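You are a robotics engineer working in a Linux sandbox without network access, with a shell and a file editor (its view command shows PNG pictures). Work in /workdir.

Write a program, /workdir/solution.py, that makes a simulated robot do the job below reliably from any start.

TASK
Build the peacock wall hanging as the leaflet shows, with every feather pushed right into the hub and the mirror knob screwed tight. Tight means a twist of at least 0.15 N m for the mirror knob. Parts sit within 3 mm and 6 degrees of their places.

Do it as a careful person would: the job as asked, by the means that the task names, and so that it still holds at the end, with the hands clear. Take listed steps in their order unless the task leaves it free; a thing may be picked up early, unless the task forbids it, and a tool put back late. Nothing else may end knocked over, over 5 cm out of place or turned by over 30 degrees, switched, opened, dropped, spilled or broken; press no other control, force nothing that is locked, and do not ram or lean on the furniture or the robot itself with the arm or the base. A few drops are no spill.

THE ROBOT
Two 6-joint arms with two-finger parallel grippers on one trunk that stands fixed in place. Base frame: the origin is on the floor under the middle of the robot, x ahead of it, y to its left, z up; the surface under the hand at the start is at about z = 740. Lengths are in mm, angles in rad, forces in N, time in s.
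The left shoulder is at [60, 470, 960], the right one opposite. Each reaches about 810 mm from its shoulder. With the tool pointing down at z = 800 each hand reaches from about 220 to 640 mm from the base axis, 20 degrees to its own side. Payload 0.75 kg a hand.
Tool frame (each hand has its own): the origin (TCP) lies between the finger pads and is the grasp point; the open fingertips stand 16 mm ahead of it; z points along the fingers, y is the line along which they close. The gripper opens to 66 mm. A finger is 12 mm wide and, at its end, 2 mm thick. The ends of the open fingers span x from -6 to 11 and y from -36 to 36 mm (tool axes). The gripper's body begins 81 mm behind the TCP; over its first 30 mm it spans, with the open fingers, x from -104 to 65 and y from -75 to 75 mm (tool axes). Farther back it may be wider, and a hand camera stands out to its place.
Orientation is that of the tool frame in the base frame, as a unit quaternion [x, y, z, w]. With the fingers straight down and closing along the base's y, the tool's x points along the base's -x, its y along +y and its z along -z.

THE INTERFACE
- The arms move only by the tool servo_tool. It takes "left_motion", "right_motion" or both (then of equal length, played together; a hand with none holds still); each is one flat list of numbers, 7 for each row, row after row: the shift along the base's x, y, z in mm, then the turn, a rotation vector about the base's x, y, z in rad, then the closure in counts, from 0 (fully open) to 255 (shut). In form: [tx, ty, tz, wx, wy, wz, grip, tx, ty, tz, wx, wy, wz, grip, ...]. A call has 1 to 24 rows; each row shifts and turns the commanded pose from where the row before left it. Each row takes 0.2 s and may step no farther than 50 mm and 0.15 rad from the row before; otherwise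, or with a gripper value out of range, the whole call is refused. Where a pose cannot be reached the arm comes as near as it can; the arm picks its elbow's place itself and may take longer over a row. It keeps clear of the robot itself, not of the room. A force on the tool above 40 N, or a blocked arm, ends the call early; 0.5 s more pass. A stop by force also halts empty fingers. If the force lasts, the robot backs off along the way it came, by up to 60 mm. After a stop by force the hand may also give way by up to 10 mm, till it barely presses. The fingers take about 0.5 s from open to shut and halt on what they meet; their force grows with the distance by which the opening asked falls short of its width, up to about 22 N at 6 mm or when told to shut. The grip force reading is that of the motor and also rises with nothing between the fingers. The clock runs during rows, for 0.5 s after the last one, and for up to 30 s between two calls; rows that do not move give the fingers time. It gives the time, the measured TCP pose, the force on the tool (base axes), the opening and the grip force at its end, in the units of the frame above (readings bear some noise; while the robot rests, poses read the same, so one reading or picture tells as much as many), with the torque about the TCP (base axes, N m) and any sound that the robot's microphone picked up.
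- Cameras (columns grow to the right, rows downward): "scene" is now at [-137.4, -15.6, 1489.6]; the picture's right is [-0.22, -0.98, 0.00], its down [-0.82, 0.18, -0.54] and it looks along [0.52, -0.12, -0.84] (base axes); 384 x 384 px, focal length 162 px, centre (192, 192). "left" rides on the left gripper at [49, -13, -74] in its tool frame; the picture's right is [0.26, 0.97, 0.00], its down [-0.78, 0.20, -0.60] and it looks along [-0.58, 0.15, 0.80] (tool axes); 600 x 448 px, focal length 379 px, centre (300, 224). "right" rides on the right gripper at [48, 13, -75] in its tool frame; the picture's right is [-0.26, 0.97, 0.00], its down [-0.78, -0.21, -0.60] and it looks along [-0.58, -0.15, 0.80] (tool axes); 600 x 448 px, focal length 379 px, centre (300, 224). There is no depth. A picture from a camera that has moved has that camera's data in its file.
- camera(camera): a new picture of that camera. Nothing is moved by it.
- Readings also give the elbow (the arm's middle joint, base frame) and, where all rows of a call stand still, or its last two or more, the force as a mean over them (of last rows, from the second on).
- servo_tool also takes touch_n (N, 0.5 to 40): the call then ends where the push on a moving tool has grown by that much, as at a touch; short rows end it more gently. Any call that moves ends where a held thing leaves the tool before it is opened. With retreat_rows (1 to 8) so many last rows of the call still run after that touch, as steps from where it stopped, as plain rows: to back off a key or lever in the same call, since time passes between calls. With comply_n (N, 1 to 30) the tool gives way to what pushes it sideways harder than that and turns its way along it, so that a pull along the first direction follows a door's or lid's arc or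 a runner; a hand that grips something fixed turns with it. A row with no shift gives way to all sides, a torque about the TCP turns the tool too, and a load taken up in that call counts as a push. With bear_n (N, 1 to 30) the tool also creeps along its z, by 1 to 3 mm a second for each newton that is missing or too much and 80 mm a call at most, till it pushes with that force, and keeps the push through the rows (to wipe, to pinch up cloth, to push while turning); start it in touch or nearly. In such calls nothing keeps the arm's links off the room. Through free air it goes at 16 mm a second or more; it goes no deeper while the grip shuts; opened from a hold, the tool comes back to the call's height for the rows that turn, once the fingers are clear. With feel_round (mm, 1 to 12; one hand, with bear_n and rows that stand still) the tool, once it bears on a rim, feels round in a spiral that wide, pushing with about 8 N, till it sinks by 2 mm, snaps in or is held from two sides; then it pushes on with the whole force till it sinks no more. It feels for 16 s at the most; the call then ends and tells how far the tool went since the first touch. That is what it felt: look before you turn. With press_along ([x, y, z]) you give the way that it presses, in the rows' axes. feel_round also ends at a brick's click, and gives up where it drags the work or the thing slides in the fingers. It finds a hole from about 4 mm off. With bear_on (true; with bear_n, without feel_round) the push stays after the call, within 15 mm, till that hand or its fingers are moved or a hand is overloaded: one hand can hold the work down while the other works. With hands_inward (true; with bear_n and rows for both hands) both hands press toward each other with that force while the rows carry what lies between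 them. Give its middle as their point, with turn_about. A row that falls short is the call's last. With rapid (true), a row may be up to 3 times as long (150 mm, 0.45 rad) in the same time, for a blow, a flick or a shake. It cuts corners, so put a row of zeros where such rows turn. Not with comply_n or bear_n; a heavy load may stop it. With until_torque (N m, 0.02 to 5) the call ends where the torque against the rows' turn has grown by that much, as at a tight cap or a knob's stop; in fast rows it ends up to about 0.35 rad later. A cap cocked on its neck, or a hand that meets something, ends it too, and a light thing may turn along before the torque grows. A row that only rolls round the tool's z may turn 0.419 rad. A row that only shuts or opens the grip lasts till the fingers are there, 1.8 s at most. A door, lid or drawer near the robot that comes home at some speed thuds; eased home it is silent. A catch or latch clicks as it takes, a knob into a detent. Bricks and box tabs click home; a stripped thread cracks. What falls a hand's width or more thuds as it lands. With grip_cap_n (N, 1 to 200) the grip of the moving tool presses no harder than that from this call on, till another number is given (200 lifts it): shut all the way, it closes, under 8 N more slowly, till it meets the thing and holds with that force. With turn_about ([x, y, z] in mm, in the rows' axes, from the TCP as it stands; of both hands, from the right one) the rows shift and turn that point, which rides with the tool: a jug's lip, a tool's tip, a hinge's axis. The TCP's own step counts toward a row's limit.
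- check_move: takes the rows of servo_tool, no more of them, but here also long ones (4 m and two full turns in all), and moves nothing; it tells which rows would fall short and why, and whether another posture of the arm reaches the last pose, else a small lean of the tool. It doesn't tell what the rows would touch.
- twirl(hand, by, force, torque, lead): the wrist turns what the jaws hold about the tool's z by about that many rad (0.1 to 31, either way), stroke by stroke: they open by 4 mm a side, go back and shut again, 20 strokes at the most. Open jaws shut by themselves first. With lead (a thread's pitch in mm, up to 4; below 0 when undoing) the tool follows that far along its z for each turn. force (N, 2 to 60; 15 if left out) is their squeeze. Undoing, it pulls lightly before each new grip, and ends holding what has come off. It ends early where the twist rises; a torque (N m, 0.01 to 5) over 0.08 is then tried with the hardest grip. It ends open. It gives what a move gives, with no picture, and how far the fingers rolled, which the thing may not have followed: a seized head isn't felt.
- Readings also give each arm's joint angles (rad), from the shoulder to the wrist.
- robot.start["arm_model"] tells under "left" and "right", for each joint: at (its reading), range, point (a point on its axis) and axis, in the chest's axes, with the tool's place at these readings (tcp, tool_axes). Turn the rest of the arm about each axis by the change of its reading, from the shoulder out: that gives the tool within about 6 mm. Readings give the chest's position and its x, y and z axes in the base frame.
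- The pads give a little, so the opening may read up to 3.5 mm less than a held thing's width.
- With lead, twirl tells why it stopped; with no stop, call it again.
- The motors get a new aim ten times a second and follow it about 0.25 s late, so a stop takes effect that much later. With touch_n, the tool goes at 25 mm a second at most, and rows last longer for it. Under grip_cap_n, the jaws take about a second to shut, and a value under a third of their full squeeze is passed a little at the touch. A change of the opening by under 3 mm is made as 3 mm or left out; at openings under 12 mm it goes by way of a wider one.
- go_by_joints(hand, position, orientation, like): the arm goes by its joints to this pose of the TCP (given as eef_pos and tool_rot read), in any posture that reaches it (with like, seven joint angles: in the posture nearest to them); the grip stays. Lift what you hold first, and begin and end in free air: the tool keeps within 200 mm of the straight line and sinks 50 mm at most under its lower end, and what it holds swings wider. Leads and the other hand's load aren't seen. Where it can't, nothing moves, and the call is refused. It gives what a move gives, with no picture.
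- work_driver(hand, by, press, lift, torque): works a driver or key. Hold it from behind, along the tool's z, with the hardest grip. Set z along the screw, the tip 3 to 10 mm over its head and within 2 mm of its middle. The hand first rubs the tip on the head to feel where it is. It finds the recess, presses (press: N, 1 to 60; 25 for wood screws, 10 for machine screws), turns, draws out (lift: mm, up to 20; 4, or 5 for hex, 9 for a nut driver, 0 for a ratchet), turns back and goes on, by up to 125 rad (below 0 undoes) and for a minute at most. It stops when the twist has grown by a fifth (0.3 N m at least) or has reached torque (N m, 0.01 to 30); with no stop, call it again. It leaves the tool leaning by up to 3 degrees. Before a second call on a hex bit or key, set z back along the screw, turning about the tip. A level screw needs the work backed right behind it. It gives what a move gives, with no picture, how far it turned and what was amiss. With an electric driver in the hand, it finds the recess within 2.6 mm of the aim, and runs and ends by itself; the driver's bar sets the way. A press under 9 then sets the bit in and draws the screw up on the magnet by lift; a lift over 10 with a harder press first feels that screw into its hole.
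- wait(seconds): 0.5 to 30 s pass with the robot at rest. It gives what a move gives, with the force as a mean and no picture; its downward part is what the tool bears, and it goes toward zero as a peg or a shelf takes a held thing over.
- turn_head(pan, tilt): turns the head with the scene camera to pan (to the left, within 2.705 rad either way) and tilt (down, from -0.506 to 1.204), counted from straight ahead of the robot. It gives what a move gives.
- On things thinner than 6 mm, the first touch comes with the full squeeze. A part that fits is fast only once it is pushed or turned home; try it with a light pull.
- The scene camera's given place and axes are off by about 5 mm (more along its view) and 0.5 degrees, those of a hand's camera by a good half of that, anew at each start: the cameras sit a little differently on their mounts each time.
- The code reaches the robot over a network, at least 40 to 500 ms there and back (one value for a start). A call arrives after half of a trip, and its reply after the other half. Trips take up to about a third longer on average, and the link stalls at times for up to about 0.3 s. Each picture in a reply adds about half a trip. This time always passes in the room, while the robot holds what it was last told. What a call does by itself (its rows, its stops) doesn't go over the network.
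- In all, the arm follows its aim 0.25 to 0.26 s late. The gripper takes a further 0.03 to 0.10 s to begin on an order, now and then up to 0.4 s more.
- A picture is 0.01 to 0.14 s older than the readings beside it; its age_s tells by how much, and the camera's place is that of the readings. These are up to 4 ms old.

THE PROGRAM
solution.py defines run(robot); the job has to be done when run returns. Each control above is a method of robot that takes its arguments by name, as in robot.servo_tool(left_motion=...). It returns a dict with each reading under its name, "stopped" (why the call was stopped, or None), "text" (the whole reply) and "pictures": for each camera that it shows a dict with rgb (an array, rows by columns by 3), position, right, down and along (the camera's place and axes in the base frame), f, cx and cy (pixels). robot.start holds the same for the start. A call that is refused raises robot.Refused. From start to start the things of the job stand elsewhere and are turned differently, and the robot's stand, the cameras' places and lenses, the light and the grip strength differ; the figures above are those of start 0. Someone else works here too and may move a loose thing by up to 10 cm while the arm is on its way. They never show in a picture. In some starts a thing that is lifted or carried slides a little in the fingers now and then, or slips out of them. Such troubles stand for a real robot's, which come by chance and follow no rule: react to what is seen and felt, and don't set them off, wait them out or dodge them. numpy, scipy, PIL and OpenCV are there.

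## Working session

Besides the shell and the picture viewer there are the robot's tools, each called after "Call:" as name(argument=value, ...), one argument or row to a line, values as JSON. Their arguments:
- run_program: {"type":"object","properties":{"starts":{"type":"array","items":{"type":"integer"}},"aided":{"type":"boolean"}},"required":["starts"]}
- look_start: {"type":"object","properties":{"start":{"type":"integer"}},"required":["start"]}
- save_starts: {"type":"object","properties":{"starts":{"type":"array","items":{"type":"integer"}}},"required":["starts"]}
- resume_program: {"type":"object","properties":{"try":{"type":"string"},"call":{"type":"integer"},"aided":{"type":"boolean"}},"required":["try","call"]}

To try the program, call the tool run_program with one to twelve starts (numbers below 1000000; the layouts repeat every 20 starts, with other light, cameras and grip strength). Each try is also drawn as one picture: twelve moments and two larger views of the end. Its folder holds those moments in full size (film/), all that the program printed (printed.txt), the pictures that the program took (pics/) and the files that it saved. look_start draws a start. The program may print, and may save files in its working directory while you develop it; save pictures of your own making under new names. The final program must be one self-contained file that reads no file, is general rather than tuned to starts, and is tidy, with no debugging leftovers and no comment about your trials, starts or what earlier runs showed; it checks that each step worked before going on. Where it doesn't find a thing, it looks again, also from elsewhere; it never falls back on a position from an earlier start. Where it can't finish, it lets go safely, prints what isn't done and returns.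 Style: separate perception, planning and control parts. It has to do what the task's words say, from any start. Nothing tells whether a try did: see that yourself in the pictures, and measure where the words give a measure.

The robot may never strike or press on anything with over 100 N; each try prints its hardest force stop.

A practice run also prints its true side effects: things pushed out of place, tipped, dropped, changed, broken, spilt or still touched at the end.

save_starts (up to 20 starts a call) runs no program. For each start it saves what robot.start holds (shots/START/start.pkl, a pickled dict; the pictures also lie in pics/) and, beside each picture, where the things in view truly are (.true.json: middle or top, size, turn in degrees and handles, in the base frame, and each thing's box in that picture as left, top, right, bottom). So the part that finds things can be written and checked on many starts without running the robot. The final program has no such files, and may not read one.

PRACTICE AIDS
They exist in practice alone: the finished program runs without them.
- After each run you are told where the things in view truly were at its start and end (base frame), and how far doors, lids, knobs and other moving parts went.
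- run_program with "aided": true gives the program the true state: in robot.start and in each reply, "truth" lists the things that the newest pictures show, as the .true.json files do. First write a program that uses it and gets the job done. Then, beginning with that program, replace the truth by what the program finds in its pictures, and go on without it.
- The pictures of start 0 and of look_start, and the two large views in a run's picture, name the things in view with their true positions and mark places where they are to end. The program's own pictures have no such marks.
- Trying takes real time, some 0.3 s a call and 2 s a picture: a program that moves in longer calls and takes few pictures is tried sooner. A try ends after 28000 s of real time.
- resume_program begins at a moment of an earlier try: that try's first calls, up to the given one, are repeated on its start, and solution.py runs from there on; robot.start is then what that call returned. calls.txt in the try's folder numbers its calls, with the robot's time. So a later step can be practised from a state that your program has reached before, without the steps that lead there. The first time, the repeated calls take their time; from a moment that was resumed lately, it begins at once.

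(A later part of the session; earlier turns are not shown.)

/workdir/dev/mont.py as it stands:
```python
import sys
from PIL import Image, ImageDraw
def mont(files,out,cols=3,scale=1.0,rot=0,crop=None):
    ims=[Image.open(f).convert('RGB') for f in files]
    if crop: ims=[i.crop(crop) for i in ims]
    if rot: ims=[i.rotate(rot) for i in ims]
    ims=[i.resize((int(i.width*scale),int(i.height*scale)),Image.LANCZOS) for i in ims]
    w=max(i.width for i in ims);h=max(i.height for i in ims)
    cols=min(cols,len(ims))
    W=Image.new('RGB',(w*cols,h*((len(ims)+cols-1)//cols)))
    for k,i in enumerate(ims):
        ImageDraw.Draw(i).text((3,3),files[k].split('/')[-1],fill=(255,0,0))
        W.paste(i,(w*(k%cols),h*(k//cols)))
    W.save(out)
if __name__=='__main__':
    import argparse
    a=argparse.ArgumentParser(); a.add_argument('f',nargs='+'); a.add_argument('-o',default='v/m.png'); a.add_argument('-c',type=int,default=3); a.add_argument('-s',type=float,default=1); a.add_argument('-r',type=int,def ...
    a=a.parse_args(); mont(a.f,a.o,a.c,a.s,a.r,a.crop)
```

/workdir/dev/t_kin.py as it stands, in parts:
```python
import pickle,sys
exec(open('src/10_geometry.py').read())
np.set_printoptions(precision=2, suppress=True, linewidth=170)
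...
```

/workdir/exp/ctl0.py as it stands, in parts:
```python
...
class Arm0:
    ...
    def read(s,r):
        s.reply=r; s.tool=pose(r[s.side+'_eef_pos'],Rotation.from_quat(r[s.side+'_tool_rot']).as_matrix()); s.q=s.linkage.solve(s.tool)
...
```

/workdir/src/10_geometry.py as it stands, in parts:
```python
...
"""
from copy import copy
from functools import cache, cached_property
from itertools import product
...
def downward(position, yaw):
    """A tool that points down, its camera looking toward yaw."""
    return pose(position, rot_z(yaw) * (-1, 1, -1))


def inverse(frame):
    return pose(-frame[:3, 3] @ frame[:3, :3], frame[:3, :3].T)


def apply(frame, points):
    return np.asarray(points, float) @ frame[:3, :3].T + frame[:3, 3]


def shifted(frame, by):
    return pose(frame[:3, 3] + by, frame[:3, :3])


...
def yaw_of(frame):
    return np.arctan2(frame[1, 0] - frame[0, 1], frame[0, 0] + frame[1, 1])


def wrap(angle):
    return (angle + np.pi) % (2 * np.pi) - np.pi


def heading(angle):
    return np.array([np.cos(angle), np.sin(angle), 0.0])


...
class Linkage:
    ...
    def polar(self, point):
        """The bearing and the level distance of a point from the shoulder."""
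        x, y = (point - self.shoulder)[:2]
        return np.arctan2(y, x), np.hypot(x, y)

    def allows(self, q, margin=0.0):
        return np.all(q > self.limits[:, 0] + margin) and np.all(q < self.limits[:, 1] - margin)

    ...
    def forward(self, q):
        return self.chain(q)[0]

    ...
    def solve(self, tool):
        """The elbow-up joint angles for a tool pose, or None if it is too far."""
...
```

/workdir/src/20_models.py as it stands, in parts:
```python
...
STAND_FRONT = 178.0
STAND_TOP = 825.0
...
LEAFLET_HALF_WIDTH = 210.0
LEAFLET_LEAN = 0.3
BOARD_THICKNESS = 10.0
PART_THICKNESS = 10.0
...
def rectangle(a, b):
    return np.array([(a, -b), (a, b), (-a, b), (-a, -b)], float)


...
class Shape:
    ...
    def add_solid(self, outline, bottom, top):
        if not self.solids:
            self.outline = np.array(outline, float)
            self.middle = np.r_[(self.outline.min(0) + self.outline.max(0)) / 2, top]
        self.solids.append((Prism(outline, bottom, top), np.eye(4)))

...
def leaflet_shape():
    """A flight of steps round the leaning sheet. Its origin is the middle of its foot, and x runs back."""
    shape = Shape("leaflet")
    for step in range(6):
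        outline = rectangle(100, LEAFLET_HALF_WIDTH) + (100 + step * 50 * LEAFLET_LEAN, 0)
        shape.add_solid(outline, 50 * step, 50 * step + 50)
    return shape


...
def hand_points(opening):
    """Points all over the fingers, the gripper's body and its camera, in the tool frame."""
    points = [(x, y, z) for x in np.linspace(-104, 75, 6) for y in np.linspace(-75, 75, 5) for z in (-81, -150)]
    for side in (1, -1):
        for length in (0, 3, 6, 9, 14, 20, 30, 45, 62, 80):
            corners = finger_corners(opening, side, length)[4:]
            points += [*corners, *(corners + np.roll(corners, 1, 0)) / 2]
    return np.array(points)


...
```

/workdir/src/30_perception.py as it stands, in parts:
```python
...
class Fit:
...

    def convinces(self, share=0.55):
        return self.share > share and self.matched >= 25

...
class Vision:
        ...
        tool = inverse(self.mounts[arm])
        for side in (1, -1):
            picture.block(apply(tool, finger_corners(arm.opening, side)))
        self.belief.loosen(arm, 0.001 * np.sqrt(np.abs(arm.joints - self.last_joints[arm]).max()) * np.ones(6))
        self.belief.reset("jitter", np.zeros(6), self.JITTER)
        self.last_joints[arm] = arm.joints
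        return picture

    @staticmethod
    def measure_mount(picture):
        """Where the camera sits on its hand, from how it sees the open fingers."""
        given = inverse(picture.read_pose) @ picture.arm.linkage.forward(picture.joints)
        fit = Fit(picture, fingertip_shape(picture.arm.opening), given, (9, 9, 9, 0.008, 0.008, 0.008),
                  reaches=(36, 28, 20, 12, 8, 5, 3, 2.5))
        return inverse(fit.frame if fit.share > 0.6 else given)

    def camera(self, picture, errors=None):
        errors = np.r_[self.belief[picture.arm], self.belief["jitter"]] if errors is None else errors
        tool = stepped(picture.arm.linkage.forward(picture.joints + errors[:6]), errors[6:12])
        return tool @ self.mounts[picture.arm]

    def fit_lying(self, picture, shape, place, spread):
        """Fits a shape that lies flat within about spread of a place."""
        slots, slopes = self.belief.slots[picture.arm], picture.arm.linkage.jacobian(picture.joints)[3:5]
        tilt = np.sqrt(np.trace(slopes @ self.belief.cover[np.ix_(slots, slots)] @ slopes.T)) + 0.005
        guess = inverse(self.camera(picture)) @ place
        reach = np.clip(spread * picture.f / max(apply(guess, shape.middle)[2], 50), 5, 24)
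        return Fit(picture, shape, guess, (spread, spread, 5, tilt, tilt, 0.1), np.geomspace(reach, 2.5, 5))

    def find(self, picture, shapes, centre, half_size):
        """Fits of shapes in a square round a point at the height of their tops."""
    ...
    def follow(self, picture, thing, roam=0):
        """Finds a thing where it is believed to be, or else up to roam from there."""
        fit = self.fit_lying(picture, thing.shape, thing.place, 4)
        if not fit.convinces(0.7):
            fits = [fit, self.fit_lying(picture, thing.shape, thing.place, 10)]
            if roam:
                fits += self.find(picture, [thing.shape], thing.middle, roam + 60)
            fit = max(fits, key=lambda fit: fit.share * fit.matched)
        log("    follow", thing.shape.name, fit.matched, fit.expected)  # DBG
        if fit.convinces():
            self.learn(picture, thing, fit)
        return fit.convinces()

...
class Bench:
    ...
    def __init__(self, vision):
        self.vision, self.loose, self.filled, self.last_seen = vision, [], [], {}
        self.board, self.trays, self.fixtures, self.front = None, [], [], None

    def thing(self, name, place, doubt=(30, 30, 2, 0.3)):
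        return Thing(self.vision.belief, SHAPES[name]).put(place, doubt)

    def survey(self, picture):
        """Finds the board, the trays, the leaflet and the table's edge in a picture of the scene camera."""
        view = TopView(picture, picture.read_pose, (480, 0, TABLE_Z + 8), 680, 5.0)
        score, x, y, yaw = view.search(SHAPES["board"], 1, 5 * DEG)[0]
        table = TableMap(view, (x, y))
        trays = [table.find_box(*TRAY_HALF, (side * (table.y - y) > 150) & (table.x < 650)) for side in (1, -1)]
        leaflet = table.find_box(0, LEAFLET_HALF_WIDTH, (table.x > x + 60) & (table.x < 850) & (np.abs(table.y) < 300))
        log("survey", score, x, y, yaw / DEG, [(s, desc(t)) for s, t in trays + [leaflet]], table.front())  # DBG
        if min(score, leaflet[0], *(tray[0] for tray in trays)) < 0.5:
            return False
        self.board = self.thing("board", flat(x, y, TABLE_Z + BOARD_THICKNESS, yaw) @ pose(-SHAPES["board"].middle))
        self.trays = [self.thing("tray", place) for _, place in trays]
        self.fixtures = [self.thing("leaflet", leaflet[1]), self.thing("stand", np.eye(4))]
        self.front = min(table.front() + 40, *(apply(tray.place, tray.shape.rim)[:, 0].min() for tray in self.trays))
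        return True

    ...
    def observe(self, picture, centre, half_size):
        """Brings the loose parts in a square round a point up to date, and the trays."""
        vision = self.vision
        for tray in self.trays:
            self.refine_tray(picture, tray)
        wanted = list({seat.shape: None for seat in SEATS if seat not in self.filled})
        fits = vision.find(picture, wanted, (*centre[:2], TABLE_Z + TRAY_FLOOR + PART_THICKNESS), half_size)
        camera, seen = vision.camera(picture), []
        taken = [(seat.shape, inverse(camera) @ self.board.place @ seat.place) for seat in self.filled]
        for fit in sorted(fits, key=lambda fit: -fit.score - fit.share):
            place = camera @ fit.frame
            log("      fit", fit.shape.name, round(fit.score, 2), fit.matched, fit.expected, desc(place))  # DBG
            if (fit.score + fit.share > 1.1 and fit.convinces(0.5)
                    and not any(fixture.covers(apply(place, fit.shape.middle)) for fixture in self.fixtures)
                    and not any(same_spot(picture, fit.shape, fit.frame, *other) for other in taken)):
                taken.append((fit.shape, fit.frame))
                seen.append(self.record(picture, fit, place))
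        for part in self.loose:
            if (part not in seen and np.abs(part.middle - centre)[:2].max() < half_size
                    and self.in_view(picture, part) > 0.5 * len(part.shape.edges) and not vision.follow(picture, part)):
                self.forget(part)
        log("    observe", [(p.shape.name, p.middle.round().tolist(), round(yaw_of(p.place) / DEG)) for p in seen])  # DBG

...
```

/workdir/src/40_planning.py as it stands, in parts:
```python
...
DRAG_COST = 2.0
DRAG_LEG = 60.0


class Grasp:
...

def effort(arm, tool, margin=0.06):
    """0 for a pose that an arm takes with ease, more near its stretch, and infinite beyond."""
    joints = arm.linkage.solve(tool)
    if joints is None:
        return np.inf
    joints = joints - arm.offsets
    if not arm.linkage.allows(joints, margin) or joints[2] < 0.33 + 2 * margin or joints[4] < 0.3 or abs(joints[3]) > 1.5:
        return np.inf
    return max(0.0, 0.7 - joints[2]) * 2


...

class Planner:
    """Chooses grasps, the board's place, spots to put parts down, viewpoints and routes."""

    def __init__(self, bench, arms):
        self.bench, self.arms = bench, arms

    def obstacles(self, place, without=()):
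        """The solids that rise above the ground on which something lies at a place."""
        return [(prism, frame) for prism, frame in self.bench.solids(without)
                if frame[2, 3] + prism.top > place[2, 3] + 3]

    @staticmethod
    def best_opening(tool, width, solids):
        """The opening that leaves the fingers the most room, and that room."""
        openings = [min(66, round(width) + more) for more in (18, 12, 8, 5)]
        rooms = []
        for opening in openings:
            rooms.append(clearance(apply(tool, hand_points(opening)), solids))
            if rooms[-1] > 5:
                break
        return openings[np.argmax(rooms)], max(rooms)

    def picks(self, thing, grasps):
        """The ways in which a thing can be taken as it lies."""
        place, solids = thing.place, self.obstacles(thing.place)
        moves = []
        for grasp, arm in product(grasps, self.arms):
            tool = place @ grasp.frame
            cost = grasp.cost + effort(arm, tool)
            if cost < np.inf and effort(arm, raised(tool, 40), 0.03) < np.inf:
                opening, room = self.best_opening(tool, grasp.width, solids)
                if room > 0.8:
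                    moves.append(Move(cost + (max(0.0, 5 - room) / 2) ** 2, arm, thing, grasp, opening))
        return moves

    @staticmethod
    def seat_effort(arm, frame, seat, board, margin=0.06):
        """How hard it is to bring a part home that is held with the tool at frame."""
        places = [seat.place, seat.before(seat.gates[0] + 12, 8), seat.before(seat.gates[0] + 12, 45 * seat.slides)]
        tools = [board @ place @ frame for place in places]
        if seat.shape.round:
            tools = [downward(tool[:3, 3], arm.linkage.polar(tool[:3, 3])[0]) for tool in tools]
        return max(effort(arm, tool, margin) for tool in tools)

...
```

```bash
cd /workdir && cat src/60_job.py exp/dbg.py exp/am.py | cut -c1-260; cat dev/lg.sh dev/pic.py; ls runs | tail -8; ls exp dev
```

```text
# ======================================================================================
# The job
# ======================================================================================

class Job:
    SETBACKS = 14

    def __init__(self, robot):
        self.robot = robot
        arms = [Arm(robot, side) for side in ("left", "right")]
        self.vision = Vision(robot, arms)
        self.bench = Bench(self.vision)
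        self.planner = Planner(self.bench, arms)
        self.hands = {arm: Hand(arm, self.bench, self.planner) for arm in arms}
        self.active = None
        self.drags = 0

    def use(self, arm):
        """The hand of an arm, with the other one out of its way."""
        if self.active is not None and self.active.arm is not arm:
            self.active.park()
        self.active = self.hands[arm]
        return self.active

    def nearest_arms(self, point):
        return sorted(self.hands, key=lambda arm: arm.linkage.polar(point)[1])

    def look_at(self, point, height, turn=0.0, arms=None):
        for arm in arms or self.nearest_arms(point):
            if self.planner.viewpoint(arm, point, height, turn) is not None:
                return self.use(arm).look_at(point, height, turn)
        return None

    def survey(self):
        for arm, hand in self.hands.items():
            hand.rise()
            self.vision.shoot(arm)
            hand.park()
        for pan, tilt in ((0, 0.91), (0, 0.75), (0.25, 1.0), (-0.25, 1.0)):
            self.robot.turn_head(pan=pan, tilt=tilt)
            if self.bench.survey(Picture(self.robot.camera(camera="scene")["pictures"]["scene"])):
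                return
        raise Setback("the board, the trays and the leaflet do not all show")

    def find_board(self, arm=None, turn=0.0):
        """A picture of the board, whose place is then known."""
        board = self.bench.board
        for height, swing in ((150, 0), (230, 0), (230, 1), (300, -1)):
            picture = self.look_at(board.place[:3, 3], height, turn + swing, arm and [arm])
            if picture and self.vision.follow(picture, board, roam=140):
                return picture
        raise Setback("the board does not show")

    def calibrate(self, arm):
        """Views of the board from three sides tell how far the joints' readings are off."""
        for turn in (0, 1.3, -1.3):
            self.find_board(arm, turn)
            log("cal", arm.side, arm.offsets * 1e3, desc(self.bench.board.place))  # DBG

    def open_seats(self, seats=SEATS):
        return [seat for seat in seats if seat not in self.bench.filled]

    def missing(self, seats):
        """The shapes of which fewer parts are known than these seats need."""
        shapes = [seat.shape for seat in self.open_seats(seats)]
        return [shape for shape in shapes if len(self.bench.parts(shape)) < shapes.count(shape)]

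    def scan(self, point, height=210, turn=0.0):
        picture = self.look_at(point, height, turn)
        if picture:
            self.bench.observe(picture, point, 190)

    def search(self, seats):
        """Looks over the table, outward from where such parts were last, until the seats have theirs."""
        bench = self.bench
        for height, turn in ((210, 0.0), (170, 1.0)):
            points = [np.array(point) for point in product((300, 490, 680), range(-600, 601, 200), [TABLE_Z])]
            points += [bench.last_seen[shape] for shape in set(self.missing(seats)) if shape in bench.last_seen]
            while points and self.missing(seats):
                shape = self.missing(seats)[0]
                hints = [part.middle for part in bench.parts(shape)] or [bench.board.middle]
                hint = bench.last_seen.get(shape, np.mean(hints, 0))
                points.sort(key=lambda point: norm((point - hint)[:2]))
                self.scan(points.pop(0), height, turn)

    def review(self, seat, picture):
        """Checks in a picture whether a seat's part is home; one that is only on its way counts as loose."""
        bench = self.bench
        bench.mark(seat, False)
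        place = bench.check(picture, seat)
        if place is None:
            return False
        back, beside, turn = seat.miss(place)
        log("  review", seat.shape.name, desc(inverse(seat.place) @ place))  # DBG
        if np.hypot(back, beside) < 2.2 and turn < 4.5 * DEG:
            bench.mark(seat, True)
        else:
            bench.loose.append(bench.thing(seat.shape.name, bench.board.place @ place, (2, 2, 1, 0.05)))
        return True

    def confirm(self, seat):
        hand, board = self.active, self.bench.board
        hand.arm.grip(66)
        picture = self.vision.shoot(hand.arm)
        board.stirred()
        if self.vision.follow(picture, board, roam=60) and self.review(seat, picture):
            return
        for turn in (0, 1.3, -1.3):
            if self.review(seat, self.find_board(turn=turn)):
                return

    def plan(self, seats):
        bench, planner = self.bench, self.planner
        parts = [part for part in bench.loose if any(part.shape is seat.shape for seat in seats)]
        if not parts:
            return None
        if self.drags > 0:
            supplier = self.nearest_arms(np.mean([part.middle for part in parts], 0))[0]
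            later = [seat for seat in self.open_seats() if not seat.slides]
            move = planner.board_move(seats if seats[0].slides else later, supplier)
            self.drags = self.drags - 1 if move else 0
            if move:
                return move
        return planner.next_move(parts, seats)

    def approach(self, move, seats):
        """Looks at a thing from above; returns the move as it is best in the light of that, or None."""
        hand = self.use(move.arm)
        hand.arm.set_opening(66)
        hand.hover(move.tool)
        picture, before = self.vision.shoot(hand.arm), move.tool
        if move.thing is self.bench.board:
            move.thing.stirred()
            seen = self.vision.follow(picture, move.thing, roam=140)
            return move if seen and norm((move.tool - before)[:3, 3]) < 10 else None
        self.bench.observe(picture, move.thing.middle, 130)
        if move.thing not in self.bench.loose or norm(step_between(before, move.tool) * (1, 1, 1, 99, 99, 99)) > 15:
            return None
        picks = [pick for pick in self.planner.picks(move.thing, [move.grasp]) if pick.arm is move.arm]
        if not picks or picks[0].cost > move.cost + 1:
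            return None
        move.opening = picks[0].opening
        return move

    def advance(self, seats):
        """Makes one move toward filling the seats."""
        if self.missing(seats):
            self.search(seats)
        move = self.plan(seats)
        if move is None:
            self.drags = 3
            raise Setback("no part for the next seat is in reach")
        log("MOVE", move.arm.side, move.thing.shape.name, desc(move.thing.place), gd(move.grasp), "cost %.1f" % move.cost, "seat %d" % SEATS.index(move.seat) if move.seat else desc(move.place))  # DBG
        if self.approach(move, seats) is None:
            log("RETRY approach")  # DBG
            return
        hand = self.active
        hand.take(move)
        if move.thing is self.bench.board:
            hand.drag(move.place)
            hand.arm.grip(66)
            if not self.vision.follow(self.vision.shoot(hand.arm), move.thing, roam=60):
                self.find_board()
            log("  dragged", desc(move.thing.place))  # DBG
        elif move.seat is None:
            hand.put_down(move.place)
        else:
            try:
                hand.mount(move.seat)
            except Setback:
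                hand.recover()
                self.confirm(move.seat)
                raise
            self.confirm(move.seat)

    def fill(self, seats):
        """Carries out one step of the leaflet; tells whether it is done."""
        setbacks, self.drags = 0, 6
        for _ in range(12 + 8 * len(seats)):
            if not self.open_seats(seats) or setbacks > self.SETBACKS:
                break
            try:
                self.advance(self.open_seats(seats))
            except Setback as setback:
                print("Setback:", setback)
                setbacks += 1
                self.active.recover()
        return not self.open_seats(seats)

    def run(self):
        self.survey()
        for arm, tray in zip(self.hands, self.bench.trays):
            self.calibrate(arm)
            for x in (-75, 75):
                self.scan(apply(tray.place, (x, 0, 0)))
        self.search(SEATS)
        for title, seats in LEAFLET_STEPS.items():
            if not self.fill(seats):
                break
        self.active.park()


def run(robot):
    Job(robot).run()


import pickle, time as _time
np.set_printoptions(precision=1, suppress=True, linewidth=190)
_LOG = []
_CALLS = [0, 0]
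_QUIET = ("Setback", "RETRY", "STOP")
def log(*a):
    _LOG.append("%4d/%03d " % tuple(_CALLS) + " ".join(str(x) for x in a))
_print = print
def print(*a):
    log("PRINT", *a)
def desc(T): return '[%.1f %.1f %.1f | %.1f %.1f %.1f]' % (*T[:3, 3], *(rotvec(T) / DEG))
def st(v): return '[%.1f %.1f %.1f | %.1f %.1f %.1f]' % (*v[:3], *(v[3:] / DEG))
def gd(g): return 'w%.0f lean(%.0f %.0f)' % (g.width, *np.degrees(np.arcsin(g.frame[:2, 2])))
def sounds(a): return [l for l in a.reply['text'].split('\n') if any(w in l for w in ('sound', 'click', 'thud', 'heard', 'microphone'))]
class _Spy:
    def __init__(self, robot): self.r = robot; self.start = robot.start; self.Refused = robot.Refused; self.truth = None
    def __getattr__(self, name):
        def call(**k):
            reply = getattr(self.r, name)(**k); _CALLS[0] += 1
            if name == "camera": _CALLS[1] += 1
            return reply
        return call
_run = run
def run(robot):
    robot.start.setdefault('arm_model', AM)
    t0, c0 = _time.time(), _time.process_time()
    try:
        _run(_Spy(robot))
    except Exception:
        import traceback; log("PRINT CRASH", traceback.format_exc()[-900:])
    open("log.txt", "w").write("\n".join(_LOG) + "\n")
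    from collections import Counter
    _print("\n".join(l for l in _LOG if "PRINT" in l)[-1200:])
    _print(dict(Counter(l.split("RETRY ")[1] for l in _LOG if "RETRY" in l)), "moves", sum("MOVE" in l for l in _LOG), _CALLS, "real %.0f cpu %.0f" % (_time.time() - t0, _time.process_time() - c0))
AM={'left': {'at': [0.97302, 0.61872, 0.0, 0.85032, 0.00087, 1.69786, 0.96813], 'range': [[-3.05433, 3.05433], [-1.81514, 1.22173], [0.0, 0.0], [0.03491, 3.10669], [-3.05433, 3.05433], [-1.8326, 2.19911], [-3.05433, 3.05433]], 'point': [[60.0, 470.0, -48.1], [
#!/bin/bash
# lg.sh run from to [grep -v pattern]
awk -v a=$2 -v b=$3 -F/ '/^ *[0-9]+\/[0-9]+ /{on=($1+0>=a && $1+0<=b)} on' runs/$1/log.txt | grep -v "${4:-      fit\|    route\|    follow\|    tray}" | sed 's/np.float[0-9]*//g; s/\.0,/,/g; s/\.0\]/]/g; s/ feather/F/g; s/  */ /g' | cut -c1-${5:-170}
import sys,glob,re
sys.path.insert(0,'dev')
from mont import mont
def files(run):
    f=[x for x in glob.glob(f'runs/{run}/pics/*.png') if not x.split('/')[-1].startswith('000_')]
    return sorted(f,key=lambda x:int(re.match(r'\d+',x.split('/')[-1])[0]))
if __name__=='__main__':
    f=files(sys.argv[1]); n=[int(a) for a in sys.argv[2].split(',')]
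    mont([f[i-1] for i in n],'v/m.png',int(sys.argv[3]) if len(sys.argv)>3 else 3,float(sys.argv[4]) if len(sys.argv)>4 else .75)
016_start13
016_start9
017_start13
018_start13
019_start0
019_start9
020_start0
021_start0
dev:
an_a.pkl
an_a.py
an_a2.py
an_a3.py
an_b.py
an_d.py
an_e.py
ba_board.py
ba_fing.py
ba_parts.py
base.py
board_ba.pkl
cols.py
e1.py
e2.py
e3.py
e4.py
edge0.py
edge_t.py
keep.pkl
kin.py
lay.py
lg.sh
lib.py
mont.py
parts.pkl
pic.py
t1.py
t2.py
t_det.py
t_det2.py
t_fing.py
t_kin.py
t_plan.py
t_scene.py
t_scene2.py
util.py

exp:
a.py
am.py
b.py
c.py
common.py
ctl0.py
d.py
dbg.py
e.py
f.py
g.py
h.py
i.py
j.py
k.py
l.py
```

```bash
cd /workdir && cp -r src /tmp/src_v1 && python3 - <<'EOF'
import re
def sub(path, a, b, n=1):
    s = open(path).read()
    assert s.count(a) >= 1, (path, a)
    if n == 1: assert s.count(a) == 1, (path, a, s.count(a))
    open(path, 'w').write(s.replace(a, b))

# ---------------- models
M = 'src/20_models.py'
sub(M, """np.linspace(-75, 75, 5) for z in (-81, -150)]
""", """np.linspace(-75, 75, 5) for z in (-81, -150)]
    points += [(60, y, -70) for y in (-30, 0, 30)]
""")
sub(M, "LEAFLET_LEAN = 0.3\n", "LEAFLET_HEIGHT = 300.0\nLEAFLET_LEAN = 0.3\n")
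sub(M, """    for step in range(6):
        outline = rectangle(100, LEAFLET_HALF_WIDTH) + (100 + step * 50 * LEAFLET_LEAN, 0)
        shape.add_solid(outline, 50 * step, 50 * step + 50)
""", """    for level in np.arange(0, LEAFLET_HEIGHT, 50):
        shape.add_solid(rectangle(100, LEAFLET_HALF_WIDTH) + (100 + level * LEAFLET_LEAN, 0), level, level + 50)
""")

# ---------------- perception
P = 'src/30_perception.py'
sub(P, """        fit = self.fit_lying(picture, thing.shape, thing.place, 4)
        if not fit.convinces(0.7):
            fits = [fit, self.fit_lying(picture, thing.shape, thing.place, 10)]
            if roam:
                fits += self.find(picture, [thing.shape], thing.middle, roam + 60)
            fit = max(fits, key=lambda fit: fit.share * fit.matched)
""", """        def merit(fit):
            turn = wrap(yaw_of(self.camera(picture) @ fit.frame) - yaw_of(thing.place))
            return fit.share * fit.matched / (1 + abs(turn))

        fit = self.fit_lying(picture, thing.shape, thing.place, 4)
        if not fit.convinces(0.7):
            fit = max(fit, self.fit_lying(picture, thing.shape, thing.place, 10), key=merit)
        if roam and not fit.convinces():
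            fit = max([fit, *self.find(picture, [thing.shape], thing.middle, roam + 60)], key=merit)
""")
sub(P, "def convinces(self, share=0.55):", "def convinces(self, share=0.5):")
sub(P, "fit.convinces(0.5)", "fit.convinces()", 2)
sub(P, """        self.board, self.trays, self.fixtures, self.front = None, [], [], None
""", """        self.board = self.leaflet = self.front = None
        self.trays, self.fixtures = [], []
""")
sub(P, """        self.fixtures = [self.thing("leaflet", leaflet[1]), self.thing("stand", np.eye(4))]
""", """        self.leaflet = self.thing("leaflet", leaflet[1])
        self.fixtures = [self.leaflet, self.thing("stand", np.eye(4))]
""")

# ---------------- planning
L = 'src/40_planning.py'
s = open(L).read()
a, b = s.index("def effort("), s.index("class Planner:")
s = s[:a] + s[b:]
s = re.sub(r'(?<![\w.])effort\(', 'self.effort(', s)
s = re.sub(r'(?<![\w.])drawn_in\(', 'self.drawn_in(', s)
s = s.replace("""        self.bench, self.arms = bench, arms
""", '''        self.bench, self.arms = bench, arms
        self.failures = Counter()

    def effort(self, arm, tool, margin=0.06):
        """0 for a pose that an arm takes with ease, more near its stretch, and infinite where it cannot go."""
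        joints = arm.linkage.solve(tool)
        if joints is None:
            return np.inf
        joints = joints - arm.offsets
        if (not arm.linkage.allows(joints, margin) or joints[2] < 0.33 + 2 * margin or joints[4] < 0.3
                or abs(joints[3]) > 1.5 or self.meets_leaflet(tool, 15 + 200 * margin)
                or tool[0, 3] < 2 * STAND_FRONT and self.meets_stand(arm.linkage.forward(joints), 10 + 100 * margin)):
            return np.inf
        return max(0.0, 0.7 - joints[2]) * 2

    @staticmethod
    def meets_stand(tool, room):
        x, _, z = apply(tool, hand_points(48)).T
        return np.any((x < STAND_FRONT + room) & (z < STAND_TOP + 8))

    def meets_leaflet(self, tool, room):
        if self.bench.leaflet is None:
            return False
        x, y, z = apply(inverse(self.bench.leaflet.place) @ tool, hand_points(48)).T
        return np.any((x > z * LEAFLET_LEAN - room) & (np.abs(y) < LEAFLET_HALF_WIDTH + room) & (z < LEAFLET_HEIGHT))

    def drawn_in(self, arm, tool, radius=np.inf):
        """The pose, moved toward the shoulder until it is within reach and within a radius, or None."""
        bearing, distance = arm.linkage.polar(tool[:3, 3] - tool[:3, 2] * arm.linkage.hand)
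        for by in np.arange(max(0.0, distance - radius), 400, 5):
            nearer = shifted(tool, -heading(bearing) * by)
            if self.effort(arm, nearer, 0.0) < np.inf:
                return nearer
        return None
''')
s = s.replace("""    @staticmethod
    def seat_effort(arm,""", """    def seat_effort(self, arm,""")
s = s.replace("""            tools = [downward(tool[:3, 3], arm.linkage.polar(tool[:3, 3])[0]) for tool in tools]
""", """            tools = [downward(tool[:3, 3], arm.linkage.polar(tool[:3, 3])[0] + roll)
                     for tool, roll in product(tools[:2], np.linspace(-STROKE, STROKE, 7))]
""")
s = s.replace("DRAG_LEG = 60.0\n", "DRAG_LEG = 60.0\nSTROKE = 2.7\n")
s = s.replace("cost = grasp.cost + self.effort(arm, tool)", "cost = grasp.cost + self.effort(arm, tool) + self.failures[thing, arm, grasp]")
open(L, 'w').write(s)
sub('src/10_geometry.py', "from copy import copy\n", "from collections import Counter\nfrom copy import copy\n")
EOF
cat dev/t_plan.py | head -70; cat exp/k.py | head -60; tail -5 runs/017_start13/calls.txt | cut -c1-200
```

```text
exec(open('dev/lay.py').read().split("if __name__")[0])
def log(*a): print(*a) if VERB else None
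VERB=len(sys.argv)>2
class FakeArm:
    def __init__(s,S,side): s.side=side; s.linkage=Linkage(S,side); s.offsets=np.zeros(6); s.joints=np.zeros(6)
def gd(g): 
    z=g.frame[:3,2]; return 'w%.0f t%.0f c%.1f'%(g.width,np.degrees(np.arccos(-z[2])),g.cost)
for s in eval(sys.argv[1]):
    S=start_of(s); arms=[FakeArm(S,h) for h in('left','right')]; V=Vision(None,arms); B=Bench(V); t0=time.time()
    assert B.survey(Picture(S['pictures']['scene'])); wings=['right wing','left wing']
    for t in truths(s):
        if 'tray' in t['name']: B.trays[0 if 'long' in t['name'] else 1].put(flat(*t['centre'][:2],740,t['yaw']*DEG+np.pi/2)); continue
        n,T=truth_pose(t,wings.pop() if 'wing' in t['name'] else None)
        if n=='board': B.board.put(T)
        else: B.loose.append(B.thing(n,T))
    P=Planner(B,arms); out=[]
    for title,seats in LEAFLET_STEPS.items():
        for it in range(25):
            op=[x for x in seats if x not in B.filled]
            if not op: break
            parts=[p for p in B.loose if any(p.shape is x.shape for x in op)]
            if not parts: out.append('NOPART'); break
            sup=min(arms,key=lambda a:np.mean([a.linkage.polar(p.middle)[1] for p in parts]))
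            grp=op if op[0].slides else [x for x in SEATS if not x.slides and x not in B.filled]
            m=(len(op)==len(seats) and P.board_move(grp,sup)) or P.next_move(parts,op)
            if m is None: out.append('STUCK'); break
            if m.thing is B.board: out.append('D%s%s'%(m.arm.side[0],(m.place-m.thing.place)[:2,3].round().astype(int).tolist())); B.board.put(m.place)
            elif m.seat: out.append('%s%.0f/%.1f'%(m.arm.side[0],np.degrees(np.arcsin(m.grasp.frame[0,2])),m.cost)); B.loose.remove(m.thing); B.mark(m.seat,True)
            else: out.append('RELAY(%s %s %s)'%(m.arm.side[0],gd(m.grasp),m.place[:3,3].round())); m.thing.put(m.place)
        out.append('|')
    print(s,' '.join(out),'%.0fs'%(time.time()-t0),flush=True)
def run(robot):
    a=Arm(robot,'left'); a.offsets=np.array([2.3,1.3,2.2,-39.8,-37.6,-7.4])*1e-3; a.set_opening(48)
    a.aim=a.joints+a.lead(a.joints,0); a.command=a.linkage.forward(a.joints); a.aim=a.joints
    a.grip(24); print(a.opening,a.reply['left_gripper_force'])
    try:
        a.glide(*[raised(a.tool,z) for z in (28,56,84)],speed=12)
    except Setback as e: print(e)
    print(a.opening,a.tool[2,3]); robot.camera(camera='left')
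    try: a.glide(shifted(a.tool,(60,-100,0)),speed=30); a.glide(shifted(a.tool,(-60,100,0)),speed=30)
    except Setback as e: print(e)
    print(a.opening); robot.camera(camera='left')
129 223.7 s camera
130 254.0 s twirl
131 254.2 s camera
132 300.1 s twirl
133 300.3 s camera
```

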